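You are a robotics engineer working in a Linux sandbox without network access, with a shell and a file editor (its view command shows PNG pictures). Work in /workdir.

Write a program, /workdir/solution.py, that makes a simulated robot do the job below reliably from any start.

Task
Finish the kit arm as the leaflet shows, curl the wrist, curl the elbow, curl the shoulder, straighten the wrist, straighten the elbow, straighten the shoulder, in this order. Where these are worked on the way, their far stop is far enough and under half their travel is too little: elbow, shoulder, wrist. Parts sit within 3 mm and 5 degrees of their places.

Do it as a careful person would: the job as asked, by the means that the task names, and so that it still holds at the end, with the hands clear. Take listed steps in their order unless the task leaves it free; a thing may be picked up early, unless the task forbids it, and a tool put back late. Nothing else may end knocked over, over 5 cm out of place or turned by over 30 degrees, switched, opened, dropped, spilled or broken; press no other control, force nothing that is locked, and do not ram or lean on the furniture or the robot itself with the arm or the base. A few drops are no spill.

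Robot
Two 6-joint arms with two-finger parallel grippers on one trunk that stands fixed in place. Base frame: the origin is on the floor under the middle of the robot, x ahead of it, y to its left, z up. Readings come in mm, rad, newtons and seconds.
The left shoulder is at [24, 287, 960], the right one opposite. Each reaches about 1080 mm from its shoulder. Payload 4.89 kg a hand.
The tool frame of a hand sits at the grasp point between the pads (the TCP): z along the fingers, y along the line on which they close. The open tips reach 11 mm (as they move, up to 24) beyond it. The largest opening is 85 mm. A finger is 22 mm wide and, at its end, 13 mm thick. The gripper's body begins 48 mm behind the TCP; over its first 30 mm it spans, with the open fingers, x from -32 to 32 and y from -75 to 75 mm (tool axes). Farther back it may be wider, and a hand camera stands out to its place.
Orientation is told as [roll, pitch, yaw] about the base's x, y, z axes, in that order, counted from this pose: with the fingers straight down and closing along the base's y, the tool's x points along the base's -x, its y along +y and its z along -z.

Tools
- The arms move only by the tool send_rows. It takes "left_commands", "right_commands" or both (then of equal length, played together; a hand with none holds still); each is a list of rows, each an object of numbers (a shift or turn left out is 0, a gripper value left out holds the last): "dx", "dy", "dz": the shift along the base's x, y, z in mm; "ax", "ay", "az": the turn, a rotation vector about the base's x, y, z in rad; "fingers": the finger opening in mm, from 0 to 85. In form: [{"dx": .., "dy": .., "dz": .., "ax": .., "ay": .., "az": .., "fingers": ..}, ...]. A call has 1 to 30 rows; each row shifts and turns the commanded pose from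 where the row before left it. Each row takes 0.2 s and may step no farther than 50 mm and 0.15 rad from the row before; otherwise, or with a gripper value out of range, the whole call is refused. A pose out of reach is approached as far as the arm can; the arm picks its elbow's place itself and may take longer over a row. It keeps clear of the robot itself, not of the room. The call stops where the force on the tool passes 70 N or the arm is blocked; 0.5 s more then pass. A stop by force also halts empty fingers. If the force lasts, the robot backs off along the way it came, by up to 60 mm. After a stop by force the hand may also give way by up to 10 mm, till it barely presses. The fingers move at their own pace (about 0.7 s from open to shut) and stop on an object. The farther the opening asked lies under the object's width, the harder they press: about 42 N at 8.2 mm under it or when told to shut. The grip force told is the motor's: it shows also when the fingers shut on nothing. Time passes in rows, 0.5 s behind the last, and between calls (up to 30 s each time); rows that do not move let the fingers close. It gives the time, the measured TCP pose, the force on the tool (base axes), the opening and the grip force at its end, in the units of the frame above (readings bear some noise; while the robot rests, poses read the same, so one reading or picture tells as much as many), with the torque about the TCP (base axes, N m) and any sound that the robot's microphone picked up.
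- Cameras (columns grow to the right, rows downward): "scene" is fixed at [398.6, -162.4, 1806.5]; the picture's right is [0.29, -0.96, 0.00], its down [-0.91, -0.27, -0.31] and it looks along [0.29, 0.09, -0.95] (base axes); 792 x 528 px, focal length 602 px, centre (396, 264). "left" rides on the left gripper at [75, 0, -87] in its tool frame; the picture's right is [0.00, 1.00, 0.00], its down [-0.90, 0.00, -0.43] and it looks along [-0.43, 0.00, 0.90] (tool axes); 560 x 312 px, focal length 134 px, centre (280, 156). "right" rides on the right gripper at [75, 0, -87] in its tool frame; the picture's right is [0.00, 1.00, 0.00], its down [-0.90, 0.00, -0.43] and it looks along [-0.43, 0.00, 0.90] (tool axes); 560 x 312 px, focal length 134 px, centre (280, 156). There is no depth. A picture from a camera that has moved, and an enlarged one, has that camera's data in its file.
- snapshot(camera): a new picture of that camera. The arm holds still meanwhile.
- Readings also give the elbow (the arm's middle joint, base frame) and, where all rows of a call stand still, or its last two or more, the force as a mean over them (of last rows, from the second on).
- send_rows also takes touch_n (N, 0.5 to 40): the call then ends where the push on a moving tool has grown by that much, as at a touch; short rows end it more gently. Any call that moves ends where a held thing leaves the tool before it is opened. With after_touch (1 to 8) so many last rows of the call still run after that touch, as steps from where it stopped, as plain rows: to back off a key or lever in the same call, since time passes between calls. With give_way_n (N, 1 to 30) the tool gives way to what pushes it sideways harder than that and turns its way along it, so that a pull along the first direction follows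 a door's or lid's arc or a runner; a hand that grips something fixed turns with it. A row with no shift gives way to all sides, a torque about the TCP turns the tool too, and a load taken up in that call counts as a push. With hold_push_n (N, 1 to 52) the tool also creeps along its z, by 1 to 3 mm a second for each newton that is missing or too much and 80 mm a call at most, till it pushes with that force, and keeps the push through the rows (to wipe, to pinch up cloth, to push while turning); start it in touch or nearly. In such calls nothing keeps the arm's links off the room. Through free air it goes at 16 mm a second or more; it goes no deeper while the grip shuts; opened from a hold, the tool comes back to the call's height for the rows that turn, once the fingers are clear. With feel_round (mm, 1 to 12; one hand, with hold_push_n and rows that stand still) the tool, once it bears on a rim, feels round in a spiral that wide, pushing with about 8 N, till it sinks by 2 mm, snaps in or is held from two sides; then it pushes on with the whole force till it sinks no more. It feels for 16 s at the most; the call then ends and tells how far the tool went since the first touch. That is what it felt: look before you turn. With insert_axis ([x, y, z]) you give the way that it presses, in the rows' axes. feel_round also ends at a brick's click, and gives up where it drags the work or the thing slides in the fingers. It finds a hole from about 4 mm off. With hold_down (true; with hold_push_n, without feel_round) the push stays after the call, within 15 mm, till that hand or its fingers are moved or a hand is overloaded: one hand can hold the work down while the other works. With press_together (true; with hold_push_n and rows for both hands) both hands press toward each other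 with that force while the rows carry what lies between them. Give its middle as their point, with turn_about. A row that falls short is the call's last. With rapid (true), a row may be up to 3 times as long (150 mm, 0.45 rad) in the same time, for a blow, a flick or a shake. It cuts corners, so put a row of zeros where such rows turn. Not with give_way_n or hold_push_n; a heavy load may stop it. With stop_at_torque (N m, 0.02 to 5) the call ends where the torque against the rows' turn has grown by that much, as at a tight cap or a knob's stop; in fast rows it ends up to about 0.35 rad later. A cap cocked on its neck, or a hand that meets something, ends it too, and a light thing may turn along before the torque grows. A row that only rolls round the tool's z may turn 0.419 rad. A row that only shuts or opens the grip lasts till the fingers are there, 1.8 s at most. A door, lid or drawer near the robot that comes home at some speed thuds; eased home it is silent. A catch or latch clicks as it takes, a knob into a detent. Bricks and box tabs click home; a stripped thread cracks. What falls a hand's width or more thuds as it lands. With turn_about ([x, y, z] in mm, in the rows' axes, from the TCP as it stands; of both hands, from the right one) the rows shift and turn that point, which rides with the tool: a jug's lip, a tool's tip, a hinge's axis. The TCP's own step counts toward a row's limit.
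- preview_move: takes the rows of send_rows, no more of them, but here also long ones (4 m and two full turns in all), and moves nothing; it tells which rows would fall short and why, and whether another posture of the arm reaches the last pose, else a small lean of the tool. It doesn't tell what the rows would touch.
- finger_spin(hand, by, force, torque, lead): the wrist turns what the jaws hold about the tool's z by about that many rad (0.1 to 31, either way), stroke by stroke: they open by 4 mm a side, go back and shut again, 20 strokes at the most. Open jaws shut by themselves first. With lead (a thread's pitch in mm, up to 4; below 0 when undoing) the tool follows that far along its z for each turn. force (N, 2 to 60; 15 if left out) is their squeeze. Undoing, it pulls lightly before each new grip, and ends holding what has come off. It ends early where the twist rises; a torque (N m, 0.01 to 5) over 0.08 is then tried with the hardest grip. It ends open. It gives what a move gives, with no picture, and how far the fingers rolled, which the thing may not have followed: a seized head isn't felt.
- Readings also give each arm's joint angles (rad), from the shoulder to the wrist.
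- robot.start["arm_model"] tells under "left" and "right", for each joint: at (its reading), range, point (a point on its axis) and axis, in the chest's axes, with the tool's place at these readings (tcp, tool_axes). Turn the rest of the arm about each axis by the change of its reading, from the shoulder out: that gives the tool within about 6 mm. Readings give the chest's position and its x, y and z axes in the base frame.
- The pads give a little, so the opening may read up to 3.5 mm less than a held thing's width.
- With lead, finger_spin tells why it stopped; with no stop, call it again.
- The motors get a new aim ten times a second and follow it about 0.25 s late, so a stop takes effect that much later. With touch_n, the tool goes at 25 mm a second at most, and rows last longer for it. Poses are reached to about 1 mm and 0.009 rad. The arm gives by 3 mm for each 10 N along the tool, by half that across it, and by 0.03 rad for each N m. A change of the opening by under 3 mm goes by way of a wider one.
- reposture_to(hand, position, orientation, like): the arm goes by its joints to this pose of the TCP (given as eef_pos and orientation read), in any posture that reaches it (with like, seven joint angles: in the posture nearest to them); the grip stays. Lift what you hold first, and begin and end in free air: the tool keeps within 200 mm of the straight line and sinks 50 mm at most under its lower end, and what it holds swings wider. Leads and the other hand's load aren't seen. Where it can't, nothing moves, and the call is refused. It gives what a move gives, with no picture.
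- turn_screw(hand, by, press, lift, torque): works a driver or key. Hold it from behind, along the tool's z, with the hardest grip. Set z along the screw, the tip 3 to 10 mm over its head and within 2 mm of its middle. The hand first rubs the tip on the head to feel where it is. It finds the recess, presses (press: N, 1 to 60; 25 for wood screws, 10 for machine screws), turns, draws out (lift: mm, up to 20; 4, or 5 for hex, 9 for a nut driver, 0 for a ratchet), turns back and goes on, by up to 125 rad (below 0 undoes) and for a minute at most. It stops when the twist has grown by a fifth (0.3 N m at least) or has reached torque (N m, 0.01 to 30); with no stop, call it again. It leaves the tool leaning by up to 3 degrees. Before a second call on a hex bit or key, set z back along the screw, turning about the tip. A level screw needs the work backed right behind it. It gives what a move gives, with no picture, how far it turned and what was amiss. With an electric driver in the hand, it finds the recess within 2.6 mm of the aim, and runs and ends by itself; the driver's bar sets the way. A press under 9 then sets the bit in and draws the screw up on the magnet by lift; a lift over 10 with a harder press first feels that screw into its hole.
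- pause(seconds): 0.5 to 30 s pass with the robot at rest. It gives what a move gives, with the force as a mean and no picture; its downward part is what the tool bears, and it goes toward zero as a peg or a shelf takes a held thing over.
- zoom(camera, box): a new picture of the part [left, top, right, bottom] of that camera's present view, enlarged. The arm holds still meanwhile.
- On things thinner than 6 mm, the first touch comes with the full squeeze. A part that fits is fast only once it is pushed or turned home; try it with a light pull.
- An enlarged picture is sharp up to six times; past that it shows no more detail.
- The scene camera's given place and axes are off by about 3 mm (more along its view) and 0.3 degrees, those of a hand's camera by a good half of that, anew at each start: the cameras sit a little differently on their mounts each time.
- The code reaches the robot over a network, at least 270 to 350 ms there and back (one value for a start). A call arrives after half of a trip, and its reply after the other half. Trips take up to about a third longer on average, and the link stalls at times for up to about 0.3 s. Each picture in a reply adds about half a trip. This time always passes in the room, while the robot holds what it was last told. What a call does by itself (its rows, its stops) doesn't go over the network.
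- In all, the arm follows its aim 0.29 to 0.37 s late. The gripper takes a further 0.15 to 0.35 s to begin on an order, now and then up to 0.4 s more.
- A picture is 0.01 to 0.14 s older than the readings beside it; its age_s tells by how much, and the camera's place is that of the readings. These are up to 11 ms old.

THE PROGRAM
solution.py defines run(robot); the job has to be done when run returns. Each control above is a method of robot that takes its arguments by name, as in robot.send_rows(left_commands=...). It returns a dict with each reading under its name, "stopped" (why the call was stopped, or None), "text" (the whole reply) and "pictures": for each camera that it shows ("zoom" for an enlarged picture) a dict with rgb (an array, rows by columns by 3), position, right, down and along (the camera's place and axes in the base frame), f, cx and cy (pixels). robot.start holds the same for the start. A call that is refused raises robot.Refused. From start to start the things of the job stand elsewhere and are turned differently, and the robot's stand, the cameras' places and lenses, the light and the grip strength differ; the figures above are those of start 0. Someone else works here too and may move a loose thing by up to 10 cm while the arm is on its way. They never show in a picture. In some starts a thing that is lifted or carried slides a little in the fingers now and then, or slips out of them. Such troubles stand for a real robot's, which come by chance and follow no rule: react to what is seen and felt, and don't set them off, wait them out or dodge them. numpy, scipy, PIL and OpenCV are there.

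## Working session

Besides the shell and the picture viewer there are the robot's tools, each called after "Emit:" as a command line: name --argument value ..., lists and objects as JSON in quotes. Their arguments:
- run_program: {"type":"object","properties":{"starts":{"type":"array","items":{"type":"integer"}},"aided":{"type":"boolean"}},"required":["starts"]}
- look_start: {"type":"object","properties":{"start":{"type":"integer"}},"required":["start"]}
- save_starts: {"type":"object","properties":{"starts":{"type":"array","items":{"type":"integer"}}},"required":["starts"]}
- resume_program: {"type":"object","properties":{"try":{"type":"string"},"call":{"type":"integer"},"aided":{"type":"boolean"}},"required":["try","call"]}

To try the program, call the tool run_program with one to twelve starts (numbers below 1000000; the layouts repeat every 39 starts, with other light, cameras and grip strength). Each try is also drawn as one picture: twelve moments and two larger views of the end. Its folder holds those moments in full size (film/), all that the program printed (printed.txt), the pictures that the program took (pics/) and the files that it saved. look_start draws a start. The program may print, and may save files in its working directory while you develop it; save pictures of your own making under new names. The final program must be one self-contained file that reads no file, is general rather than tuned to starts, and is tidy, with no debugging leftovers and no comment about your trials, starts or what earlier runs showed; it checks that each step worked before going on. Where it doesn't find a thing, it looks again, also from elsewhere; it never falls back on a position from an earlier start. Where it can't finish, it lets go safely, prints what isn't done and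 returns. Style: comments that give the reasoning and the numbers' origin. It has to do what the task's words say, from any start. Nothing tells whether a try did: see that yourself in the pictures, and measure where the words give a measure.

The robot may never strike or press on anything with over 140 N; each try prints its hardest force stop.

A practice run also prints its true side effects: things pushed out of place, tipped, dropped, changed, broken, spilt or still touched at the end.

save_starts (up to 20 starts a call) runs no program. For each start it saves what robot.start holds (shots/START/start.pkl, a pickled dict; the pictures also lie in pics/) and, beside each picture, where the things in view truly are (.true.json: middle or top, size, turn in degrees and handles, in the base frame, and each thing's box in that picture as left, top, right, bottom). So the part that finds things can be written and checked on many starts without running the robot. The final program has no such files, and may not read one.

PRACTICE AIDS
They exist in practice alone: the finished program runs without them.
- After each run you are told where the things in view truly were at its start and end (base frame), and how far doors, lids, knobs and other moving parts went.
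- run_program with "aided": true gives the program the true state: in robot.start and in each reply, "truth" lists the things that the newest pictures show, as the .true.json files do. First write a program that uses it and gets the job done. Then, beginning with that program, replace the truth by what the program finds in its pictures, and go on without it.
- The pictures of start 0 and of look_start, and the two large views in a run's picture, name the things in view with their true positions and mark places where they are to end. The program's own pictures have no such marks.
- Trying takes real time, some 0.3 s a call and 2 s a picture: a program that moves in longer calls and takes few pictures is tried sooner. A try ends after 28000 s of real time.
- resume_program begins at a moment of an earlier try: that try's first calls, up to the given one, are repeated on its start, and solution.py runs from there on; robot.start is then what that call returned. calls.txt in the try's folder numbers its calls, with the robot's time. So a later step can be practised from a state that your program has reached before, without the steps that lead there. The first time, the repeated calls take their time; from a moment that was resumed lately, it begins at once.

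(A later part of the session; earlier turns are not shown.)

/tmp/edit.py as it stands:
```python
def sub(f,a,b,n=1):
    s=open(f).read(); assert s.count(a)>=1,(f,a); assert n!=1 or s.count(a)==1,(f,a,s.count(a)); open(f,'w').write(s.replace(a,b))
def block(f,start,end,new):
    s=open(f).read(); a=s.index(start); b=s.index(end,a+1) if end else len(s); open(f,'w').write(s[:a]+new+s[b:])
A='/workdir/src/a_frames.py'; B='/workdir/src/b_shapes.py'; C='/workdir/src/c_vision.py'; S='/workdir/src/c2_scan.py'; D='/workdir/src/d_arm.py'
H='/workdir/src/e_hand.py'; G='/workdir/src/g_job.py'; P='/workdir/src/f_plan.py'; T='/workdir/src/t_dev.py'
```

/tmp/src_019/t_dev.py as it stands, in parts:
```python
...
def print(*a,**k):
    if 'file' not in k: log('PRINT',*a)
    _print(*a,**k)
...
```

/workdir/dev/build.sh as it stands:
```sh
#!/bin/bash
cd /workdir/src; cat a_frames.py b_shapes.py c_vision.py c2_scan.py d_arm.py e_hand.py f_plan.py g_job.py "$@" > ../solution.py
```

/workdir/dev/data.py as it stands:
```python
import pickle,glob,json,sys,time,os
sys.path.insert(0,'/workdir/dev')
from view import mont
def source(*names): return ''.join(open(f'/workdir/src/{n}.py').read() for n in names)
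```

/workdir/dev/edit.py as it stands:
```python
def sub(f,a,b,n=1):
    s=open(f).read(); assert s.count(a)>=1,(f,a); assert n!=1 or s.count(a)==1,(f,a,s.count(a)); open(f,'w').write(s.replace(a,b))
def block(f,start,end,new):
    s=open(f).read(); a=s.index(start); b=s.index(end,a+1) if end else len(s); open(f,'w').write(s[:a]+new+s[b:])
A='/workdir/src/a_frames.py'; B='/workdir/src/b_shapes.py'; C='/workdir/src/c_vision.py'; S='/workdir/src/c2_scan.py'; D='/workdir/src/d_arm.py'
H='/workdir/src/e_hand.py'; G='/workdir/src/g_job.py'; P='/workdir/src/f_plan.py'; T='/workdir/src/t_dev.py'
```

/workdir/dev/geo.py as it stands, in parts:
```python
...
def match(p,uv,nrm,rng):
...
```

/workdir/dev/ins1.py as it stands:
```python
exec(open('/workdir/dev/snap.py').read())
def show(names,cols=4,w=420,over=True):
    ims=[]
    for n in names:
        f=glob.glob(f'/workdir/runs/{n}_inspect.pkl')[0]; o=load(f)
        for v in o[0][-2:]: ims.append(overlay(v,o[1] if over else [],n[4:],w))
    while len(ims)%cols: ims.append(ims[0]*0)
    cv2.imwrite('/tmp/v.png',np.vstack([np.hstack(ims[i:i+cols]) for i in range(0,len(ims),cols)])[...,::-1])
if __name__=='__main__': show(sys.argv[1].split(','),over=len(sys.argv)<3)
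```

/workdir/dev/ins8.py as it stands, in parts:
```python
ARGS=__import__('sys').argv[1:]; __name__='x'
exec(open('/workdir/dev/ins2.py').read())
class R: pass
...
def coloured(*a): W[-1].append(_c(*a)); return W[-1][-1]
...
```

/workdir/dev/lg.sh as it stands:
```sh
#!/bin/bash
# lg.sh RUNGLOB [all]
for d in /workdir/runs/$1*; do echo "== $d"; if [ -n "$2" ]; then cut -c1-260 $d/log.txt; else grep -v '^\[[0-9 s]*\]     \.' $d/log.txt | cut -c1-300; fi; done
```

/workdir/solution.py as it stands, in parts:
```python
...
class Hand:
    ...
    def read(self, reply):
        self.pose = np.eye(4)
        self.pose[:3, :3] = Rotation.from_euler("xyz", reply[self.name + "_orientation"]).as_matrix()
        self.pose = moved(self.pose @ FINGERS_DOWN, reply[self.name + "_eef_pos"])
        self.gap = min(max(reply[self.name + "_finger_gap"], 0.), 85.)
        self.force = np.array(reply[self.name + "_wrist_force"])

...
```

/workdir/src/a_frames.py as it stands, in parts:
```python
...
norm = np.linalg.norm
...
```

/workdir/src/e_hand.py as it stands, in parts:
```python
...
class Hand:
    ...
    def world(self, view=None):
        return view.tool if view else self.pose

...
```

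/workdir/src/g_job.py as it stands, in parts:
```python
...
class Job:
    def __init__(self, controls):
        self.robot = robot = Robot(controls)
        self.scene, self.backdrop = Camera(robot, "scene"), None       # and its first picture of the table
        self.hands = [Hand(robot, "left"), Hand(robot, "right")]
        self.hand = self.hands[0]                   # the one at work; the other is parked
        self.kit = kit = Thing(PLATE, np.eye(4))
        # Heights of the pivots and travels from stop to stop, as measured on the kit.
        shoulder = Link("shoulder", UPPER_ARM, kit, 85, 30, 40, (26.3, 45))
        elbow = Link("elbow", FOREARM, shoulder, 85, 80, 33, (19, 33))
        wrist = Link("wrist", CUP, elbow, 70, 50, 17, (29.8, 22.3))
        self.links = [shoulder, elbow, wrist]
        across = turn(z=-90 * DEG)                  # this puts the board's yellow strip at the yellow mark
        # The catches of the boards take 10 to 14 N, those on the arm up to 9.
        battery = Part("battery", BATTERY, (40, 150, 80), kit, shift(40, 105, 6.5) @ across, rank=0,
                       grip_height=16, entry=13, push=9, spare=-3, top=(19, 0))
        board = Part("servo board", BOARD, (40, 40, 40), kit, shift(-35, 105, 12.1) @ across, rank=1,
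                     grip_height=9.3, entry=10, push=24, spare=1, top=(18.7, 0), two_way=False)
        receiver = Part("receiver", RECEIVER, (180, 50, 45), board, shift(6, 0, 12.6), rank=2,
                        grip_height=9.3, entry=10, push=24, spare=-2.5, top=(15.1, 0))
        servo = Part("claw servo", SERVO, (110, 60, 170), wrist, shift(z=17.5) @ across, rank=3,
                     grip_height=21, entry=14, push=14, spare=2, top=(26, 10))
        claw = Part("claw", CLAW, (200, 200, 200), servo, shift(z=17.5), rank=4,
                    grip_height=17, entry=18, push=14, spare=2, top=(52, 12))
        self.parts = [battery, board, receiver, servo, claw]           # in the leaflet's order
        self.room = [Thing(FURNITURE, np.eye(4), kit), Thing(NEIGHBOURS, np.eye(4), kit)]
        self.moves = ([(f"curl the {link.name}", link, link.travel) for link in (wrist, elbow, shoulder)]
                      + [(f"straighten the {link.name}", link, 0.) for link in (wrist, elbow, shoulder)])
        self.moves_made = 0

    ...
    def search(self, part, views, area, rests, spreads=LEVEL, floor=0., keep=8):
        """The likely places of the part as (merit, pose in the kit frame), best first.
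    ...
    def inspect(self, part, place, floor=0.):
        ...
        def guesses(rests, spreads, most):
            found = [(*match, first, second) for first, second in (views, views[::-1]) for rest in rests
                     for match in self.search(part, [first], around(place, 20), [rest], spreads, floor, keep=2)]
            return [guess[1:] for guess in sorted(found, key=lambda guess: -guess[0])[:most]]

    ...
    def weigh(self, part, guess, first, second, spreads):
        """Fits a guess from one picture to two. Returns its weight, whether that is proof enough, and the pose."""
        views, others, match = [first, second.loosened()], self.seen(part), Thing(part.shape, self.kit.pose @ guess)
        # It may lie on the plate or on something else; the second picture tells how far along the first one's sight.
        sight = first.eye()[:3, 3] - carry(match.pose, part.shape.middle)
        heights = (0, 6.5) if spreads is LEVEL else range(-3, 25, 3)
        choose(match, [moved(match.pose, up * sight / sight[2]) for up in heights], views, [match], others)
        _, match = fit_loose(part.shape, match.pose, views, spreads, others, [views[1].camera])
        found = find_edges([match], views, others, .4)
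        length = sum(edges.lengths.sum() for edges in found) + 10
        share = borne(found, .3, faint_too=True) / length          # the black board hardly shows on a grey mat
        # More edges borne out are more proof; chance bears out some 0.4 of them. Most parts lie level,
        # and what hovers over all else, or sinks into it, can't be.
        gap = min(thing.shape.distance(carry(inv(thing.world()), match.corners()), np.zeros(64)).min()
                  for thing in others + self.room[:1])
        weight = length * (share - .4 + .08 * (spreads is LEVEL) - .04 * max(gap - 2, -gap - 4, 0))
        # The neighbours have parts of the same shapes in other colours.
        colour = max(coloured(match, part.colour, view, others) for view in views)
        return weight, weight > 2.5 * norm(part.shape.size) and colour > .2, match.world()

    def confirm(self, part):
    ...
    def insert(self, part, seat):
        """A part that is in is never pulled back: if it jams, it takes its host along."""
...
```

```bash
cd /workdir && cat > /tmp/e8.py <<'E'
import sys; sys.path.insert(0,'/workdir/dev')
from edit import *
sub(G,'''        # The neighbours have parts of the same shapes in other colours.
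        colour = max(coloured(match, part.colour, view, others) for view in views)
        return weight, weight > 2.5 * norm(part.shape.size) and colour > .2, match.world()
''','''        # The neighbours have parts of the same shapes in other colours, and the sheet has red arrows.
        # White and black depend too much on the shade to be asked for.
        colour = max(coloured(match, part.colour, view, others) for view in views) > .38 or not np.ptp(part.colour)
        return weight, colour and weight > 2.5 * norm(part.shape.size), match.world()
''')
E
python /tmp/e8.py; sleep 270; wc -l /tmp/i8?.txt;  cat /tmp/i8?.txt | awk '{print $4,$5}' | sort | uniq -c; cat /tmp/i8?.txt | awk '($4=="bad" && ($5=="True" || ($6>80 && $8>.2) || $3<35)) || ($4=="good" && ($5=="False" || $6<200))'; cat /tmp/i8?.txt | grep good | python3 -c "
import sys,re,numpy as np
E=np.array([[int(x) for x in re.search(r'\[(.*)\]',l)[1].split()] for l in sys.stdin]); print(np.percentile(E,[0,5,50,95,100],axis=0))"
```

```text
  56 /tmp/i80.txt
  56 /tmp/i81.txt
 112 total
     38 bad False
      1 bad True
      1 good False
     72 good True
9_40/074 board 98 bad False 98 0.51 0.25 166/0 [ 85 -30   9] 19s
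9_40/257 eiver 331 bad True 154 0.67 0.25 180/0 [-252 -220  -25] 8s
7_0/449 board 201 bad False 99 0.65 0.92 180/0 [177 -85   0] 15s
7_11/182 claw 3 good False 577 0.75 0.16 0/0 [-2  1 -1] 22s
9_48/260 board 400 bad False 166 0.51 0.27 180/17 [-175 -356  -11] 16s
9_52/066 ttery 36 bad False 125 0.68 0.62 166/180 [-2  1  6] 11s
[[-2.  -2.  -2. ]
 [-1.  -1.  -1. ]
 [ 0.   0.   0. ]
 [ 1.   1.   0.4]
 [ 1.   1.   1. ]]
```

```bash
cd /workdir && python dev/ins1.py 019_start52/snap_066,019_start53/snap_194
```

```text
(no output)
```

View /tmp/v.png

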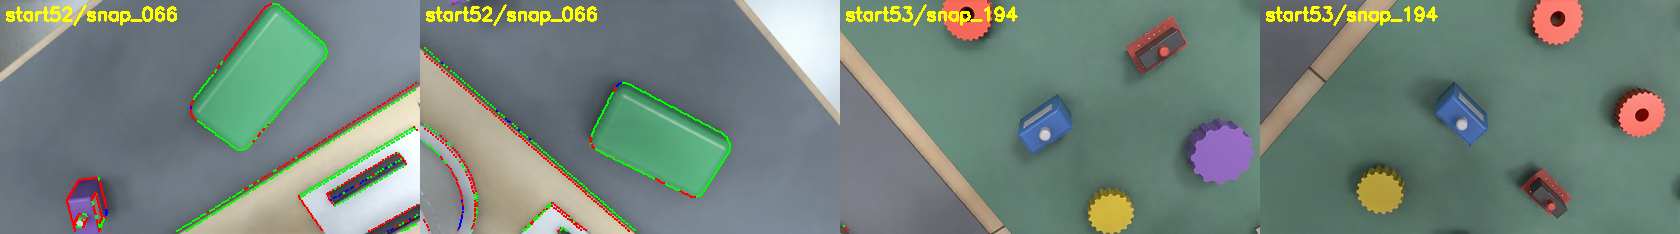

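```bash
cd /workdir && sed -i 's/around(place, 20), \[rest\]/around(place, 30), [rest]/' src/g_job.py && export OMP_NUM_THREADS=1 OPENBLAS_NUM_THREADS=1; (timeout 560 python dev/sim.py "range(0,20,2)" > /tmp/s0.txt 2>&1 & timeout 560 python dev/sim.py "range(1,20,2)" > /tmp/s1.txt 2>&1; wait); cat /tmp/s0.txt /tmp/s1.txt | grep -v '^==' | sed 's/; wr.*//; s/servo board/board/; s/receiver/rec/; s/battery/bat/; s/claw servo/servo/; s/h[0-9]*\/-\?0//g' | paste - - | cut -c1-220
```

```text
   bat:l w37 t[10, 10] ; board:r w46 t[10, 10]  REGRIP; servo board:r w46 t[0, 0] ; rec:r w16 t[0, 0] ; servo:r w12 t[10, 10] ; claw:r w19 t[10, 10] 	   robot 354s calls 130 cpu 17
   bat:l w37 t[10, 10] ; board:l w46 t[10, 10] ; rec:l w16 t[0, 0] ; servo:l w12 t[0, 0] ; claw:l w19 t[0, 0] 	   robot 281s calls 110 cpu 14
   bat:l w37 t[10, 10]  REGRIP; battery:l w68 t[20, 20] ; board:l w60 t[10, 10] ; rec:l w36 t[10, 10] h7/4; servo:r w12 t[0, 0] ; claw:r w19 t[0, 0] 	   robot 344s calls 126 cpu 15
   bat:l w68 t[10, 10] ; board:l w46 t[0, 0] ; rec:l w16 t[0, 0] ; servo:r w12 t[0, 0] ; claw:r w19 t[0, 0] 	   robot 320s calls 116 cpu 13
   bat:l w37 t[10, 10] ; board:l w46 t[0, 0] ; rec:l w16 t[0, 0] ; servo:l w12 t[0, 0] ; claw:l w19 t[0, 0] 	   robot 287s calls 111 cpu 16
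   bat:l w37 t[0, 0] ; board:l w46 t[0, 0] ; rec:l w16 t[0, 0] ; servo:r w12 t[0, 0] ; claw:r w19 t[0, 0] 	   robot 322s calls 121 cpu 19
   bat:l w37 t[0, 0] ; board:l w46 t[10, 10] ; rec:l w16 t[0, 0] ; servo:r w12 t[0, 0] ; claw:r w19 t[0, 0] 	   robot 305s calls 116 cpu 14
   bat:l w37 t[10, 10] ; board:l w46 t[0, 0] ; rec:l w16 t[0, 0] ; servo:l w12 t[0, 0] ; claw:l w19 t[0, 0] 	   robot 288s calls 112 cpu 15
   bat:l w68 t[20, 20] ; board:l w46 t[0, 0] ; rec:l w16 t[0, 0] ; servo:l w23 t[20, 20] ; claw:l w34 t[20, 20] 	   robot 301s calls 116 cpu 11
   bat:l w37 t[10, 10] ; board:l w46 t[0, 0] ; rec:l w16 t[0, 0] ; servo:l w12 t[0, 0] ; claw:l w19 t[0, 0] 	   robot 279s calls 110 cpu 15
   bat:l w37 t[0, 0] ; board:l w46 t[0, 0] ; rec:l w16 t[10, 10] h4/7; servo:l w12 t[0, 0] ; claw:l w19 t[0, 0] 	   robot 283s calls 110 cpu 17
   bat:l w37 t[10, 10] ; board:l w46 t[0, 0] ; rec:l w16 t[0, 0] ; servo:l w12 t[0, 0] ; claw:l w19 t[0, 0] 	   robot 295s calls 111 cpu 14
   bat:l w37 t[10, 10] ; board:l w46 t[0, 0] ; rec:l w16 t[0, 0] ; servo:l w12 t[0, 0] ; claw:l w19 t[0, 0] 	   robot 298s calls 111 cpu 18
   bat:l w68 t[10, 10] ; board:l w60 t[0, 0] ; rec:l w36 t[0, 0] ; servo:l w12 t[0, 0] ; claw:l w19 t[10, 10] 	   robot 284s calls 110 cpu 16
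   bat:l w37 t[0, 0] ; board:l w60 t[30, 30] h5/-6; rec:l w16 t[0, 0] ; servo:l w12 t[0, 0] ; claw:l w19 t[0, 0] 	   robot 298s calls 113 cpu 19
   bat:l w68 t[20, 20] ; board:l w46 t[20, 20]  REGRIP; servo board:l w46 t[0, 0] ; rec:l w16 t[0, 0] ; servo:r w12 t[10, 10] ; claw:r w19 t[10, 10] 	   robot 352s calls 128 cpu 16
   bat:l w68 t[10, 10] ; board:l w46 t[0, 0] ; rec:l w16 t[0, 0] ; servo:l w12 t[0, 0] ; claw:l w19 t[10, 10] 	   robot 292s calls 111 cpu 17
   bat:l w37 t[0, 0] ; board:l w60 t[20, 20] ; rec:r w36 t[20, 20] h5/6; servo:r w12 t[0, 0] ; claw:r w19 t[0, 0] 	   robot 293s calls 114 cpu 13
   bat:l w37 t[0, 0] ; board:l w46 t[0, 0] ; rec:r w36 t[0, 0] ; servo:r w12 t[0, 0] ; claw:r w19 t[0, 0] 	   robot 306s calls 116 cpu 19
   bat:l w37 t[0, 0] ; board:r w60 t[10, 10] ; rec:l w16 t[0, 0] ; servo:l w12 t[10, 10] ; claw:l w19 t[20, 20] 	   robot 312s calls 117 cpu 16
```

```bash
cd /workdir && echo 'DROPS[0]=.45; SEED=1' > src/t_drop.py && dev/build.sh t_dev.py t_drop.py && python -c "
import ast,sys; s=open('solution.py').read(); ast.parse(s); exec(s); print('ok')"
```

```text
ok
```

Emit:
run_program --starts '[40,44,52,53,80,81,85,86,88,90,95,97]' --aided true

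```text
start 40: the program ran to its end; ended at 755 s after 294 calls; force stops 0; side effects: none; picture: runs/020_start40/film.png
truly, at the start (base frame, mm): green battery pack middle [636.0, 168.0, 751.0], turned -90.0 degrees; black servo board middle [479.0, 3.0, 751.0], turned -140.0 degrees; red receiver stick middle [474.0, -205.0, 751.0], turned -14.0 degrees; purple claw servo middle [378.0, -66.0, 758.0], turned 139.0 degrees; white claw middle [441.0, -61.0, 768.0], turned -153.0 degrees; wrist middle [571.0, -76.0, 997.0], turned to 0.0 degrees (shut 0.0, open 50.0); elbow middle [571.0, -76.0, 948.0], turned to 0.0 degrees (shut 0.0, open 80.0); shoulder middle [571.0, -76.0, 872.0], turned to 0.0 degrees (shut 0.0, open 30.0); flanged rod bearing middle [710.0, 197.0, 760.0], turned -135.0 degrees
truly, at the end (base frame, mm): green battery pack middle [674.0, -30.0, 757.0], turned 46.0 degrees; black servo board middle [621.0, 23.0, 763.0], turned -135.0 degrees; red receiver stick middle [616.0, 19.0, 778.0], turned 45.0 degrees; purple claw servo middle [378.0, -66.0, 758.0], turned 139.0 degrees; white claw middle [441.0, -61.0, 768.0], turned -153.0 degrees; wrist middle [571.0, -76.0, 997.0], turned to 0.0 degrees (shut 0.0, open 50.0); elbow middle [571.0, -76.0, 948.0], turned to 0.0 degrees (shut 0.0, open 80.0); shoulder middle [571.0, -76.0, 872.0], turned to 0.0 degrees (shut 0.0, open 30.0)
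truly, parts that move: wrist turns from 0 (shut) to 50 (open) degrees: 0 at the start, 0 to 0 on the way, 0 at the end; elbow turns from 0 (shut) to 80 (open) degrees: 0 at the start, 0 to 0 on the way, 0 at the end; shoulder turns from 0 (shut) to 30 (open) degrees: 0 at the start, 0 to 0 on the way, 0 at the end
the left hand was stopped: test drop
the servo board is no longer where it was
the left hand was stopped: test drop
the receiver is no longer where it was
the receiver is no longer where it was
the receiver is no longer where it was
the receiver is no longer where it was
the receiver is no longer where it was
stopped: the kit could not be finished
not done: fit the receiver, fit the claw servo, fit the claw, curl the wrist, curl the elbow, curl the shoulder, straighten the wrist, straighten the elbow, straighten the shoulder

start 44: the program ran to its end; ended at 571 s after 233 calls; force stops 0; side effects: none; picture: runs/020_start44/film.png
truly, at the start (base frame, mm): green battery pack middle [453.0, -109.0, 752.0], turned 97.0 degrees; black servo board middle [717.0, 220.0, 751.0], turned 25.0 degrees; red receiver stick middle [640.0, 157.0, 750.0], turned 53.0 degrees; purple claw servo middle [390.0, -13.0, 758.0], turned -5.0 degrees; white claw middle [532.0, 75.0, 768.0], turned -84.0 degrees; wrist middle [642.0, -6.0, 997.0], turned to 0.0 degrees (shut 0.0, open 50.0); elbow middle [642.0, -6.0, 948.0], turned to 0.0 degrees (shut 0.0, open 80.0); shoulder middle [642.0, -6.0, 872.0], turned to 0.0 degrees (shut 0.0, open 30.0); black bump stop middle [738.0, 310.0, 750.0], turned -135.0 degrees; flanged rod bearing middle [781.0, 267.0, 760.0], turned -135.0 degrees; black bump stop middle [782.0, 353.0, 750.0], turned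 -135.0 degrees
truly, at the end (base frame, mm): green battery pack middle [745.0, 41.0, 757.0], turned -135.0 degrees; black servo board middle [692.0, 93.0, 763.0], turned -135.0 degrees; red receiver stick middle [688.0, 89.0, 775.0], turned -135.0 degrees; purple claw servo middle [642.0, -6.0, 1015.0], turned 45.0 degrees; white claw middle [642.0, -6.0, 1043.0], turned 45.0 degrees; wrist middle [642.0, -6.0, 997.0], turned to -0.0 degrees (shut 0.0, open 50.0); elbow middle [642.0, -6.0, 948.0], turned to -0.0 degrees (shut 0.0, open 80.0); shoulder middle [642.0, -6.0, 872.0], turned to -0.0 degrees (shut 0.0, open 30.0)
truly, parts that move: wrist turns from 0 (shut) to 50 (open) degrees: 0 at the start, 0 to 50 on the way, -0 at the end; elbow turns from 0 (shut) to 80 (open) degrees: 0 at the start, 0 to 80 on the way, -0 at the end; shoulder turns from 0 (shut) to 30 (open) degrees: 0 at the start, 0 to 30 on the way, -0 at the end
done

start 52: the program ran to its end; ended at 1683 s after 620 calls; force stops 0; side effects: none; picture: runs/020_start52/film.png
truly, at the start (base frame, mm): green battery pack middle [676.0, 93.0, 751.0], turned 112.0 degrees; black servo board middle [895.0, 129.0, 751.0], turned 141.0 degrees; red receiver stick middle [622.0, -205.0, 751.0], turned -17.0 degrees; purple claw servo middle [637.0, 27.0, 758.0], turned -73.0 degrees; white claw middle [537.0, -13.0, 768.0], turned 48.0 degrees; wrist middle [748.0, -41.0, 997.0], turned to 0.0 degrees (shut 0.0, open 50.0); elbow middle [748.0, -41.0, 948.0], turned to 0.0 degrees (shut 0.0, open 80.0); shoulder middle [748.0, -41.0, 872.0], turned to 0.0 degrees (shut 0.0, open 30.0); kit arm leaflet middle [873.0, -209.0, 875.0], turned -137.0 degrees
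truly, at the end (base frame, mm): green battery pack middle [850.0, 5.0, 757.0], turned 45.0 degrees; black servo board middle [798.0, 58.0, 763.0], turned -135.0 degrees; red receiver stick middle [794.0, 54.0, 774.0], turned -135.0 degrees; purple claw servo middle [748.0, -42.0, 1015.0], turned 45.0 degrees; white claw middle [747.0, -42.0, 1043.0], turned 45.0 degrees; wrist middle [748.0, -41.0, 997.0], turned to 0.8 degrees (shut 0.0, open 50.0); elbow middle [748.0, -41.0, 948.0], turned to 0.1 degrees (shut 0.0, open 80.0); shoulder middle [748.0, -41.0, 872.0], turned to 0.0 degrees (shut 0.0, open 30.0)
truly, parts that move: wrist turns from 0 (shut) to 50 (open) degrees: 0 at the start, 0 to 50 on the way, 0.8 at the end; elbow turns from 0 (shut) to 80 (open) degrees: 0 at the start, 0 to 80 on the way, 0.1 at the end; shoulder turns from 0 (shut) to 30 (open) degrees: 0 at the start, 0 to 30 on the way, 0 at the end
the left hand was stopped: test drop
the left hand was stopped: test drop
the left hand was stopped: test drop
the left hand was stopped: stopped in row 11 (left hand): the held thing left the tool; the commanded pose is now the measured one
there is no way to grip the claw servo
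done

start 53: the program ran to its end; ended at 1199 s after 462 calls; force stops 0; side effects: none; picture: runs/020_start53/film.png
truly, at the start (base frame, mm): green battery pack middle [488.0, 137.0, 751.0], turned 109.0 degrees; black servo board middle [584.0, 246.0, 751.0], turned -93.0 degrees; red receiver stick middle [737.0, 258.0, 750.0], turned -121.0 degrees; purple claw servo middle [390.0, 10.0, 758.0], turned -19.0 degrees; white claw middle [431.0, 60.0, 768.0], turned 30.0 degrees; wrist middle [642.0, 65.0, 997.0], turned to 0.0 degrees (shut 0.0, open 50.0); elbow middle [642.0, 65.0, 948.0], turned to 0.0 degrees (shut 0.0, open 80.0); shoulder middle [642.0, 65.0, 872.0], turned to 0.0 degrees (shut 0.0, open 30.0)
truly, at the end (base frame, mm): green battery pack middle [745.0, 111.0, 757.0], turned -135.0 degrees; black servo board middle [692.0, 164.0, 763.0], turned -135.0 degrees; red receiver stick middle [687.0, 160.0, 775.0], turned 45.0 degrees; purple claw servo middle [642.0, 64.0, 1015.0], turned 45.0 degrees; white claw middle [641.0, 64.0, 1043.0], turned 45.0 degrees; wrist middle [642.0, 65.0, 997.0], turned to 0.9 degrees (shut 0.0, open 50.0); elbow middle [642.0, 65.0, 948.0], turned to 0.1 degrees (shut 0.0, open 80.0); shoulder middle [642.0, 65.0, 872.0], turned to 0.0 degrees (shut 0.0, open 30.0)
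truly, parts that move: wrist turns from 0 (shut) to 50 (open) degrees: 0 at the start, 0 to 50 on the way, 0.9 at the end; elbow turns from 0 (shut) to 80 (open) degrees: 0 at the start, 0 to 80 on the way, 0.1 at the end; shoulder turns from 0 (shut) to 30 (open) degrees: 0 at the start, 0 to 30 on the way, 0 at the end
the left hand was stopped: test drop
the left hand was stopped: test drop
the claw servo looks different each time
the claw servo looks different each time
the left hand was stopped: test drop
done

start 80: the program ran to its end; ended at 508 s after 234 calls; force stops 0; side effects: none; picture: runs/020_start80/film.png
truly, at the start (base frame, mm): green battery pack middle [531.0, 77.0, 751.0], turned -118.0 degrees; black servo board middle [684.0, 242.0, 751.0], turned 161.0 degrees; red receiver stick middle [454.0, 49.0, 750.0], turned -106.0 degrees; purple claw servo middle [598.0, 110.0, 758.0], turned 117.0 degrees; white claw middle [457.0, -20.0, 768.0], turned 111.0 degrees; wrist middle [642.0, -6.0, 997.0], turned to 0.0 degrees (shut 0.0, open 50.0); elbow middle [642.0, -6.0, 948.0], turned to 0.0 degrees (shut 0.0, open 80.0); shoulder middle [642.0, -6.0, 872.0], turned to 0.0 degrees (shut 0.0, open 30.0); kit arm leaflet middle [810.0, -140.0, 875.0], turned -139.0 degrees
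truly, at the end (base frame, mm): green battery pack middle [745.0, 40.0, 757.0], turned 45.0 degrees; black servo board middle [691.0, 93.0, 763.0], turned -135.0 degrees; red receiver stick middle [687.0, 89.0, 775.0], turned 45.0 degrees; purple claw servo middle [642.0, -6.0, 1015.0], turned -135.0 degrees; white claw middle [641.0, -7.0, 1043.0], turned -135.0 degrees; wrist middle [642.0, -6.0, 997.0], turned to 0.9 degrees (shut 0.0, open 50.0); elbow middle [642.0, -6.0, 948.0], turned to 0.1 degrees (shut 0.0, open 80.0); shoulder middle [642.0, -6.0, 872.0], turned to 0.0 degrees (shut 0.0, open 30.0)
truly, parts that move: wrist turns from 0 (shut) to 50 (open) degrees: 0 at the start, 0 to 50 on the way, 0.9 at the end; elbow turns from 0 (shut) to 80 (open) degrees: 0 at the start, 0 to 80 on the way, 0.1 at the end; shoulder turns from 0 (shut) to 30 (open) degrees: 0 at the start, 0 to 30 on the way, 0 at the end
done

start 81: the program ran to its end; ended at 1048 s after 395 calls; force stops 0; side effects: none; picture: runs/020_start81/film.png
truly, at the start (base frame, mm): green battery pack middle [521.0, 86.0, 751.0], turned 161.0 degrees; black servo board middle [619.0, 150.0, 751.0], turned -140.0 degrees; red receiver stick middle [687.0, 288.0, 750.0], turned 43.0 degrees; purple claw servo middle [538.0, 154.0, 758.0], turned 96.0 degrees; white claw middle [542.0, -42.0, 769.0], turned 175.0 degrees; wrist middle [677.0, 30.0, 997.0], turned to 0.0 degrees (shut 0.0, open 50.0); elbow middle [677.0, 30.0, 948.0], turned to 0.0 degrees (shut 0.0, open 80.0); shoulder middle [677.0, 30.0, 872.0], turned to 0.0 degrees (shut 0.0, open 30.0)
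truly, at the end (base frame, mm): green battery pack middle [780.0, 76.0, 757.0], turned 45.0 degrees; black servo board middle [727.0, 129.0, 763.0], turned -135.0 degrees; red receiver stick middle [723.0, 125.0, 775.0], turned 45.0 degrees; purple claw servo middle [676.0, 28.0, 1015.0], turned -135.0 degrees; white claw middle [675.0, 27.0, 1043.0], turned -135.0 degrees; wrist middle [676.0, 28.0, 997.0], turned to 0.9 degrees (shut 0.0, open 50.0); elbow middle [677.0, 29.0, 948.0], turned to 1.0 degrees (shut 0.0, open 80.0); shoulder middle [677.0, 30.0, 872.0], turned to 0.0 degrees (shut 0.0, open 30.0)
truly, parts that move: wrist turns from 0 (shut) to 50 (open) degrees: 0 at the start, 0 to 50 on the way, 0.9 at the end; elbow turns from 0 (shut) to 80 (open) degrees: 0 at the start, 0 to 80 on the way, 1 at the end; shoulder turns from 0 (shut) to 30 (open) degrees: 0 at the start, 0 to 30 on the way, 0 at the end
the left hand was stopped: test drop
the left hand was stopped: stopped in row 14 (left hand): the held thing left the tool; the commanded pose is now the measured one
the servo board is no longer where it was
the left hand was stopped: test drop
done

start 85: the program ran to its end; ended at 709 s after 297 calls; force stops 0; side effects: none; picture: runs/020_start85/film.png
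truly, at the start (base frame, mm): green battery pack middle [653.0, 132.0, 751.0], turned -140.0 degrees; black servo board middle [713.0, 68.0, 751.0], turned 52.0 degrees; red receiver stick middle [521.0, -110.0, 750.0], turned -66.0 degrees; purple claw servo middle [495.0, -38.0, 758.0], turned 68.0 degrees; white claw middle [577.0, -72.0, 768.0], turned 22.0 degrees; wrist middle [748.0, -41.0, 997.0], turned to 0.0 degrees (shut 0.0, open 50.0); elbow middle [748.0, -41.0, 948.0], turned to 0.0 degrees (shut 0.0, open 80.0); shoulder middle [748.0, -41.0, 872.0], turned to 0.0 degrees (shut 0.0, open 30.0)
truly, at the end (base frame, mm): green battery pack middle [851.0, 4.0, 757.0], turned 45.0 degrees; black servo board middle [798.0, 58.0, 763.0], turned -135.0 degrees; red receiver stick middle [794.0, 54.0, 774.0], turned -135.0 degrees; purple claw servo middle [748.0, -42.0, 1015.0], turned -135.0 degrees; white claw middle [747.0, -42.0, 1043.0], turned -135.0 degrees; wrist middle [748.0, -41.0, 997.0], turned to 0.8 degrees (shut 0.0, open 50.0); elbow middle [748.0, -41.0, 948.0], turned to 0.1 degrees (shut 0.0, open 80.0); shoulder middle [748.0, -41.0, 872.0], turned to 0.0 degrees (shut 0.0, open 30.0)
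truly, parts that move: wrist turns from 0 (shut) to 50 (open) degrees: 0 at the start, 0 to 50 on the way, 0.8 at the end; elbow turns from 0 (shut) to 80 (open) degrees: 0 at the start, 0 to 80 on the way, 0.1 at the end; shoulder turns from 0 (shut) to 30 (open) degrees: 0 at the start, 0 to 30 on the way, 0 at the end
the left hand was stopped: test drop
done

start 86: the program ran to its end; ended at 1159 s after 456 calls; force stops 0; side effects: none; picture: runs/020_start86/film.png
truly, at the start (base frame, mm): green battery pack middle [540.0, 181.0, 751.0], turned -46.0 degrees; black servo board middle [663.0, 255.0, 751.0], turned 110.0 degrees; red receiver stick middle [517.0, -84.0, 751.0], turned 170.0 degrees; purple claw servo middle [474.0, 118.0, 758.0], turned -166.0 degrees; white claw middle [419.0, 45.0, 768.0], turned -177.0 degrees; wrist middle [607.0, 30.0, 997.0], turned to 0.0 degrees (shut 0.0, open 50.0); elbow middle [607.0, 30.0, 948.0], turned to 0.0 degrees (shut 0.0, open 80.0); shoulder middle [607.0, 30.0, 872.0], turned to 0.0 degrees (shut 0.0, open 30.0); kit arm leaflet middle [741.0, -158.0, 875.0], turned -131.0 degrees
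truly, at the end (base frame, mm): green battery pack middle [709.0, 76.0, 757.0], turned 45.0 degrees; black servo board middle [656.0, 129.0, 763.0], turned -135.0 degrees; red receiver stick middle [652.0, 125.0, 774.0], turned 45.0 degrees; purple claw servo middle [603.0, 26.0, 1015.0], turned -135.0 degrees; white claw middle [602.0, 25.0, 1043.0], turned 45.0 degrees; wrist middle [604.0, 27.0, 997.0], turned to 2.6 degrees (shut 0.0, open 50.0); elbow middle [605.0, 28.0, 948.0], turned to 0.1 degrees (shut 0.0, open 80.0); shoulder middle [606.0, 29.0, 872.0], turned to 1.1 degrees (shut 0.0, open 30.0)
truly, parts that move: wrist turns from 0 (shut) to 50 (open) degrees: 0 at the start, 0 to 50 on the way, 2.6 at the end; elbow turns from 0 (shut) to 80 (open) degrees: 0 at the start, 0 to 80 on the way, 0.1 at the end; shoulder turns from 0 (shut) to 30 (open) degrees: 0 at the start, 0 to 29.6 on the way, 1.1 at the end
the left hand was stopped: stopped in row 27 (left hand): the held thing left the tool; the commanded pose is now the measured one
the servo board is no longer where it was
the left hand was stopped: test drop
the left hand was stopped: stopped in row 9 (left hand): the force on the tool changed by as much as was asked; the commanded pose now lies on the row's line, as far along as the tool got
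the left hand was stopped: test drop
done

start 88: the program ran to its end; ended at 1544 s after 518 calls; force stops 0; side effects: none; picture: runs/020_start88/film.png
truly, at the start (base frame, mm): green battery pack middle [388.0, 43.0, 751.0], turned -108.0 degrees; black servo board middle [356.0, 197.0, 751.0], turned 15.0 degrees; red receiver stick middle [355.0, -109.0, 750.0], turned 175.0 degrees; purple claw servo middle [535.0, -87.0, 759.0], turned -14.0 degrees; white claw middle [405.0, -152.0, 768.0], turned -142.0 degrees; wrist middle [508.0, 50.0, 997.0], turned to 0.0 degrees (shut 0.0, open 50.0); elbow middle [508.0, 50.0, 948.0], turned to 0.0 degrees (shut 0.0, open 80.0); shoulder middle [508.0, 50.0, 872.0], turned to 0.0 degrees (shut 0.0, open 30.0); kit arm leaflet middle [717.0, 80.0, 875.0], turned -92.0 degrees; blue micro servo middle [533.0, 341.0, 758.0], turned -90.0 degrees; red thumb nut middle [473.0, 341.0, 748.0], turned 90.0 degrees; flanged rod bearing middle [413.0, 341.0, 760.0], turned -90.0 degrees; yellow pinion middle [593.0, 341.0, 749.0], turned -90.0 degrees; limit switch module middle [533.0, 403.0, 755.0], turned -90.0 degrees; purple hand wheel middle [593.0, 403.0, 752.0], turned -90.0 degrees; red thumb nut middle [473.0, 403.0, 748.0], turned 90.0 degrees
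truly, at the end (base frame, mm): green battery pack middle [548.0, 155.0, 757.0], turned 90.0 degrees; black servo board middle [473.0, 155.0, 763.0], turned -90.0 degrees; red receiver stick middle [473.0, 149.0, 774.0], turned 90.0 degrees; purple claw servo middle [527.0, -169.0, 749.0], turned 177.0 degrees; white claw middle [405.0, -152.0, 768.0], turned -142.0 degrees; wrist middle [508.0, 50.0, 997.0], turned to 0.0 degrees (shut 0.0, open 50.0); elbow middle [508.0, 50.0, 948.0], turned to 0.0 degrees (shut 0.0, open 80.0); shoulder middle [508.0, 50.0, 872.0], turned to 0.0 degrees (shut 0.0, open 30.0)
truly, parts that move: wrist turns from 0 (shut) to 50 (open) degrees: 0 at the start, 0 to 0 on the way, 0 at the end; elbow turns from 0 (shut) to 80 (open) degrees: 0 at the start, 0 to 0 on the way, 0 at the end; shoulder turns from 0 (shut) to 30 (open) degrees: 0 at the start, 0 to 0 on the way, 0 at the end
the left hand was stopped: test drop
the battery is not to be seen
the left hand was stopped: test drop
the left hand was stopped: stopped in row 5 (left hand): the held thing left the tool; the commanded pose is now the measured one
the right hand was stopped: test drop
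the claw servo looks different each time
the claw servo looks different each time
the claw servo looks different each time
the claw servo looks different each time
the claw servo looks different each time
stopped: the kit could not be finished
not done: fit the claw servo, fit the claw, curl the wrist, curl the elbow, curl the shoulder, straighten the wrist, straighten the elbow, straighten the shoulder

start 90: the program ran to its end; ended at 643 s after 284 calls; force stops 0; side effects: none; picture: runs/020_start90/film.png
truly, at the start (base frame, mm): green battery pack middle [517.0, 83.0, 751.0], turned -150.0 degrees; black servo board middle [508.0, 194.0, 751.0], turned 120.0 degrees; red receiver stick middle [483.0, -47.0, 750.0], turned 65.0 degrees; purple claw servo middle [619.0, -159.0, 759.0], turned 32.0 degrees; white claw middle [534.0, -43.0, 768.0], turned -27.0 degrees; wrist middle [658.0, 0.0, 997.0], turned to 0.0 degrees (shut 0.0, open 50.0); elbow middle [658.0, 0.0, 948.0], turned to 0.0 degrees (shut 0.0, open 80.0); shoulder middle [658.0, 0.0, 872.0], turned to 0.0 degrees (shut 0.0, open 30.0)
truly, at the end (base frame, mm): green battery pack middle [698.0, 105.0, 757.0], turned -90.0 degrees; black servo board middle [623.0, 105.0, 763.0], turned -90.0 degrees; red receiver stick middle [623.0, 99.0, 775.0], turned 90.0 degrees; purple claw servo middle [658.0, -2.0, 1015.0], turned 90.0 degrees; white claw middle [658.0, -3.0, 1043.0], turned -90.0 degrees; wrist middle [658.0, -2.0, 997.0], turned to 0.9 degrees (shut 0.0, open 50.0); elbow middle [658.0, -1.0, 948.0], turned to 1.1 degrees (shut 0.0, open 80.0); shoulder middle [658.0, 0.0, 872.0], turned to 0.0 degrees (shut 0.0, open 30.0)
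truly, parts that move: wrist turns from 0 (shut) to 50 (open) degrees: 0 at the start, 0 to 50 on the way, 0.9 at the end; elbow turns from 0 (shut) to 80 (open) degrees: 0 at the start, 0 to 80 on the way, 1.1 at the end; shoulder turns from 0 (shut) to 30 (open) degrees: 0 at the start, 0 to 30 on the way, 0 at the end
the right hand was stopped: test drop
done

start 95: the program ran to its end; ended at 1568 s after 522 calls; force stops 0; side effects: none; picture: runs/020_start95/film.png
truly, at the start (base frame, mm): green battery pack middle [563.0, -161.0, 751.0], turned 36.0 degrees; black servo board middle [570.0, 104.0, 751.0], turned 129.0 degrees; red receiver stick middle [741.0, -277.0, 751.0], turned 169.0 degrees; purple claw servo middle [558.0, -233.0, 758.0], turned 108.0 degrees; white claw middle [735.0, -228.0, 769.0], turned -91.0 degrees; wrist middle [708.0, -50.0, 997.0], turned to 0.0 degrees (shut 0.0, open 50.0); elbow middle [708.0, -50.0, 948.0], turned to 0.0 degrees (shut 0.0, open 80.0); shoulder middle [708.0, -50.0, 872.0], turned to 0.0 degrees (shut 0.0, open 30.0); flanged rod bearing middle [613.0, 241.0, 760.0], turned -90.0 degrees; black bump stop middle [553.0, 241.0, 750.0], turned -90.0 degrees; flanged rod bearing middle [613.0, 303.0, 760.0], turned -90.0 degrees; black bump stop middle [553.0, 303.0, 750.0], turned -90.0 degrees; red thumb nut middle [673.0, 241.0, 748.0], turned 90.0 degrees; flanged rod bearing middle [613.0, 365.0, 760.0], turned -90.0 degrees; red thumb nut middle [673.0, 303.0, 748.0], turned 90.0 degrees; black bump stop middle [553.0, 365.0, 750.0], turned -90.0 degrees
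truly, at the end (base frame, mm): green battery pack middle [749.0, 56.0, 757.0], turned -90.0 degrees; black servo board middle [673.0, 56.0, 763.0], turned -90.0 degrees; red receiver stick middle [673.0, 50.0, 774.0], turned 90.0 degrees; purple claw servo middle [708.0, -50.0, 1015.0], turned 90.0 degrees; white claw middle [708.0, -51.0, 1043.0], turned -90.0 degrees; wrist middle [708.0, -50.0, 997.0], turned to 1.1 degrees (shut 0.0, open 50.0); elbow middle [708.0, -50.0, 948.0], turned to 0.1 degrees (shut 0.0, open 80.0); shoulder middle [708.0, -50.0, 872.0], turned to 0.0 degrees (shut 0.0, open 30.0)
truly, parts that move: wrist turns from 0 (shut) to 50 (open) degrees: 0 at the start, 0 to 50 on the way, 1.1 at the end; elbow turns from 0 (shut) to 80 (open) degrees: 0 at the start, 0 to 80 on the way, 0.1 at the end; shoulder turns from 0 (shut) to 30 (open) degrees: 0 at the start, 0 to 30 on the way, 0 at the end
the servo board is no longer where it was
the right hand was stopped: test drop
the claw does not sit in its place
the right hand was stopped: test drop
done

start 97: the program ran to its end; ended at 1768 s after 699 calls; force stops 0; side effects: none; picture: runs/020_start97/film.png
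truly, at the start (base frame, mm): green battery pack middle [391.0, 79.0, 751.0], turned -100.0 degrees; black servo board middle [423.0, 225.0, 751.0], turned 178.0 degrees; red receiver stick middle [446.0, -122.0, 750.0], turned -53.0 degrees; purple claw servo middle [570.0, -226.0, 759.0], turned 107.0 degrees; white claw middle [495.0, -246.0, 769.0], turned -23.0 degrees; wrist middle [558.0, 0.0, 997.0], turned to 0.0 degrees (shut 0.0, open 50.0); elbow middle [558.0, 0.0, 948.0], turned to 0.0 degrees (shut 0.0, open 80.0); shoulder middle [558.0, 0.0, 872.0], turned to 0.0 degrees (shut 0.0, open 30.0)
truly, at the end (base frame, mm): green battery pack middle [598.0, 105.0, 757.0], turned 90.0 degrees; black servo board middle [523.0, 105.0, 763.0], turned -90.0 degrees; red receiver stick middle [523.0, 99.0, 775.0], turned -90.0 degrees; purple claw servo middle [560.0, 3.0, 1018.0], turned 91.0 degrees; white claw middle [517.0, -155.0, 769.0], turned 17.0 degrees; wrist middle [558.0, 0.0, 997.0], turned to -0.0 degrees (shut 0.0, open 50.0); elbow middle [558.0, 0.0, 948.0], turned to -0.0 degrees (shut 0.0, open 80.0); shoulder middle [558.0, 0.0, 872.0], turned to -0.0 degrees (shut 0.0, open 30.0)
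truly, parts that move: wrist turns from 0 (shut) to 50 (open) degrees: 0 at the start, 0 to 0.6 on the way, -0 at the end; elbow turns from 0 (shut) to 80 (open) degrees: 0 at the start, 0 to 0 on the way, -0 at the end; shoulder turns from 0 (shut) to 30 (open) degrees: 0 at the start, 0 to 0 on the way, -0 at the end
the left hand was stopped: test drop
the right hand was stopped: test drop
the left hand was stopped: test drop
there is no way to grip the claw servo
the claw servo is not to be seen
the claw servo is not to be seen
the claw servo is not to be seen
the claw servo is not to be seen
there is no way to grip the claw servo
the claw servo is not to be seen
stopped: the kit could not be finished
not done: fit the claw servo, fit the claw, curl the wrist, curl the elbow, curl the shoulder, straighten the wrist, straighten the elbow, straighten the shoulder
```

```bash
cd /workdir; f(){ dev/lg.sh $1 | grep -v 'search\|free_hand\|locate\|changed_areas' | sed 's/ cpu.*//' | cut -c1-200; }; f 020_start40 | sed -n '/TEST DROP receiver/,$p' | head -14; f 020_start88 | sed -n '/TEST DROP claw servo/,$p' | head -24
```

```text
[145 387s] TEST DROP receiver 19 20 [615.  16. 835.]
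[147 395s] PRINT the left hand was stopped: test drop
[151 401s] check_seat receiver left ->  False at 0.7 -0.2 -0.2 | 0.5 0.2 0.0 err [20.8 29.8 15. ] yaw 1.0 tilt 1/150 ev 0.61 share 0.25 ov45-45
[155 408s] inspect receiver ->  False err [21. 30. 15.] yaw 0.9 tilt 1/150 col 0.50 share 0.23 ov46-47
[175 446s] inspect receiver ->  False err [21. 30. 15.] yaw 0.9 tilt 1/150 col 0.28 share 0.31 ov54-55
[179 466s] inspect receiver ->  False err [21. 30. 15.] yaw 0.9 tilt 1/150 col 0.38 share 0.15 ov56-57
[183 484s] inspect receiver ->  False err [21. 30. 15.] yaw 0.9 tilt 1/150 col 0.39 share 0.20 ov58-59
[192 508s] inspect receiver ->  True err [ 1.7  1.1 -3.3] yaw -0.7 tilt 30/150 col 0.60 share 0.41 ov60-61
[192 508s] plan receiver ->  left w16/28 t[30, 60] h4.0/-7 REGRIP 
[194 519s] confirm receiver ->  True err [ 1.7  1.1 -3.4] yaw -0.0 tilt 30/150 share 0.21 ov62-62
[199 531s] pick_up receiver ->  gap 16.0 
[204 543s] set_down receiver ->   
[204 543s] plan receiver ->  left w16/28 t[0, 0] h5.0/0 
[206 551s] confirm receiver ->  True err [ 0.1  0.  -0.6] yaw -0.3 tilt 0/180 share 0.14 ov63-63
[424 1211s] TEST DROP claw servo 4 13 [522. -34. 952.]
[426 1217s] PRINT the right hand was stopped: test drop
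[431 1224s] measure_arm ->  angles -0.2/0.0 0.2/0.0 -0.3/0.0 share 0.80 ov118-119
[451 1252s] inspect claw servo ->  True err [-0.2  0.5 -0.5] yaw -0.4 tilt 90/90 col 0.35 share 0.44 ov126-127
[451 1252s] plan claw servo ->  right w23/35 t[60, 30] h7.9/9 REGRIP 
[453 1271s] confirm claw servo ->  True err [0.7 6.  0.3] yaw -1.9 tilt 90/90 share 0.56 ov128-128
[453 1271s] plan claw servo ->  right w23/35 t[20, 70] h-2.5/-7 REGRIP 
[456 1284s] confirm claw servo ->  True err [0.3 0.4 0.2] yaw -0.7 tilt 90/90 share 0.16 ov129-129
[456 1284s] plan claw servo ->  right w23/35 t[60, 30] h7.9/9 REGRIP 
[459 1295s] confirm claw servo ->  True err [0.6 6.  0.4] yaw -1.1 tilt 90/90 share 0.76 ov130-130
[459 1295s] plan claw servo ->  right w23/35 t[20, 70] h-2.5/-7 REGRIP 
[461 1306s] confirm claw servo ->  True err [0.3 0.4 0.2] yaw -0.7 tilt 90/90 share 0.13 ov131-131
[461 1306s] plan claw servo ->  right w23/35 t[60, 30] h7.9/9 REGRIP 
[463 1315s] confirm claw servo ->  True err [0.1 6.2 0.5] yaw 1.0 tilt 90/90 share 0.54 ov132-132
[463 1315s] PRINT the claw servo looks different each time
[466 1322s] measure_arm ->  angles -0.0/0.0 -0.0/0.0 0.2/0.0 share 0.81 ov133-134
[466 1322s] plan claw servo ->  right w23/35 t[20, 70] h-2.5/-7 REGRIP 
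[468 1330s] confirm claw servo ->  True err [0.6 0.8 0.4] yaw -0.4 tilt 90/90 share 0.13 ov135-135
[468 1330s] plan claw servo ->  right w23/35 t[60, 30] h7.9/9 REGRIP 
[470 1339s] confirm claw servo ->  True err [-0.3  4.1  0.3] yaw 0.6 tilt 90/90 share 0.33 ov136-136
[470 1339s] plan claw servo ->  right w23/35 t[20, 70] h-2.5/-7 REGRIP 
[472 1351s] confirm claw servo ->  True err [0.3 0.  0.2] yaw -0.6 tilt 90/90 share 0.14 ov137-137
[472 1351s] plan claw servo ->  right w23/35 t[60, 30] h7.9/9 REGRIP 
[474 1360s] confirm claw servo ->  True err [-0.   5.4  0.4] yaw 1.4 tilt 90/90 share 0.46 ov138-138
```

```bash
cd /workdir && f(){ dev/lg.sh $1 | grep -v 'search\|free_hand\|locate\|changed_areas' | sed 's/ cpu.*//' | cut -c1-200; }; f 020_start97 | sed -n '/plan claw servo/,$p' | grep -v 'inspect.*False' | head -40
```

```text
[190 517s] plan claw servo ->  left w12/24 t[10, 10] h7.0/-0 
[192 525s] confirm claw servo ->  True err [ 0.3 -0.1 -1.3] yaw 0.2 tilt 0/0 share 0.13 ov60-60
[198 539s] pick_up claw servo ->  gap 12.3 
[200 544s] measure_load claw servo ->  moved 0.3 -0.0 0.5 | -0.0 -0.5 0.0 err [ 0.5 -0.9 -1.2] yaw 0.1 tilt 0/0 angles -0.1/0.0 0.0/0.0 0.5/0.0 kit 558.0 -0.1 741.7 | -0.0 0.0 -0.0 share 0.63 ov61-61
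[208 558s] lower_in claw servo ->  True at 0.9 -0.0 -0.9 | 0.1 -0.5 0.1 catches 3 
[211 562s] check_seat claw servo left ->  True at 0.0 0.0 0.0 | 0.0 0.0 0.0 err [0.2 0.7 0.1] yaw 0.0 tilt 2/0 ev 0.50 share 0.63 ov62-62
[211 562s] plan claw ->  left w19/31 t[10, 8] h9.0/0 
[213 568s] confirm claw ->  True err [ 1.1  0.1 -1.5] yaw 0.3 tilt 0/0 share 0.16 ov63-63
[221 584s] pick_up claw ->  gap 18.7 
[221 584s] TEST DROP claw 5 20 [ 516. -160.  933.]
[223 590s] PRINT the left hand was stopped: test drop
[228 596s] measure_arm ->  angles -0.1/-0.0 0.0/-0.0 0.2/-0.0 share 0.78 ov64-65
[228 596s] push_home claw servo ->  catches 2 
[228 596s] plan claw servo -> FAIL Trouble('there is no way to grip the claw servo')  
[228 596s] PRINT there is no way to grip the claw servo
[231 607s] measure_arm ->  angles -0.0/-0.0 0.0/-0.0 -0.2/-0.0 share 0.82 ov66-67
[233 612s] check_seat claw servo left ->  False at -0.1 -1.8 -0.2 | 1.0 1.6 0.2 err [-3.9 -3.7 -3.1] yaw -0.8 tilt 2/15 ev 0.50 share 0.29 ov68-68
[321 812s] PRINT the claw servo is not to be seen
[324 832s] measure_arm ->  angles 0.1/-0.0 0.1/-0.0 -0.2/-0.0 share 0.82 ov95-96
[326 838s] check_seat claw servo left ->  False at 0.1 -1.5 -0.3 | 2.0 1.1 0.2 err [-3.8 -3.5 -3.2] yaw -0.9 tilt 3/15 ev 0.50 share 0.30 ov97-97
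[410 1015s] PRINT the claw servo is not to be seen
[413 1036s] measure_arm ->  angles -0.0/-0.0 -0.0/-0.0 -0.1/-0.0 share 0.83 ov122-123
[415 1041s] check_seat claw servo left ->  False at 0.1 -1.9 -0.3 | 0.2 1.0 0.6 err [-4.1 -3.5 -3.2] yaw -0.6 tilt 2/15 ev 0.50 share 0.27 ov124-124
[503 1244s] PRINT the claw servo is not to be seen
[506 1263s] measure_arm ->  angles 0.0/-0.0 0.1/-0.0 -0.2/-0.0 share 0.82 ov151-152
[508 1268s] check_seat claw servo left ->  False at 0.2 -1.5 -0.4 | 1.8 0.8 0.4 err [-3.9 -3.6 -3.2] yaw -0.6 tilt 2/15 ev 0.50 share 0.29 ov153-153
[596 1474s] PRINT the claw servo is not to be seen
[599 1493s] measure_arm ->  angles -0.1/-0.0 0.1/-0.0 -0.3/-0.0 share 0.83 ov180-181
[601 1498s] check_seat claw servo left ->  False at 0.3 -1.6 -0.4 | 1.8 1.0 0.1 err [-3.9 -3.7 -3.2] yaw -1.0 tilt 2/15 ev 0.50 share 0.27 ov182-182
[605 1505s] inspect claw servo ->  True err [0.7 0.7 1.6] yaw 3.3 tilt 3/15 col 0.75 share 0.43 ov183-184
[605 1505s] push_home claw servo ->  catches 2 
[605 1505s] plan claw servo -> FAIL Trouble('there is no way to grip the claw servo')  
[605 1505s] PRINT there is no way to grip the claw servo
[608 1529s] measure_arm ->  angles -0.1/-0.0 0.1/-0.0 -0.2/-0.0 share 0.82 ov185-186
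[610 1534s] check_seat claw servo left ->  False at -0.2 -1.8 -0.2 | 1.0 1.8 0.3 err [-3.6 -3.6 -3.1] yaw -0.8 tilt 2/15 ev 0.50 share 0.29 ov187-187
[698 1747s] PRINT the claw servo is not to be seen
[698 1747s] PRINT stopped: the kit could not be finished
[699 1768s] PRINT not done: fit the claw servo, fit the claw, curl the wrist, curl the elbow, curl the shoulder, straighten the wrist, straighten the elbow, straighten the shoulder
[699 1768s] real 2743
```

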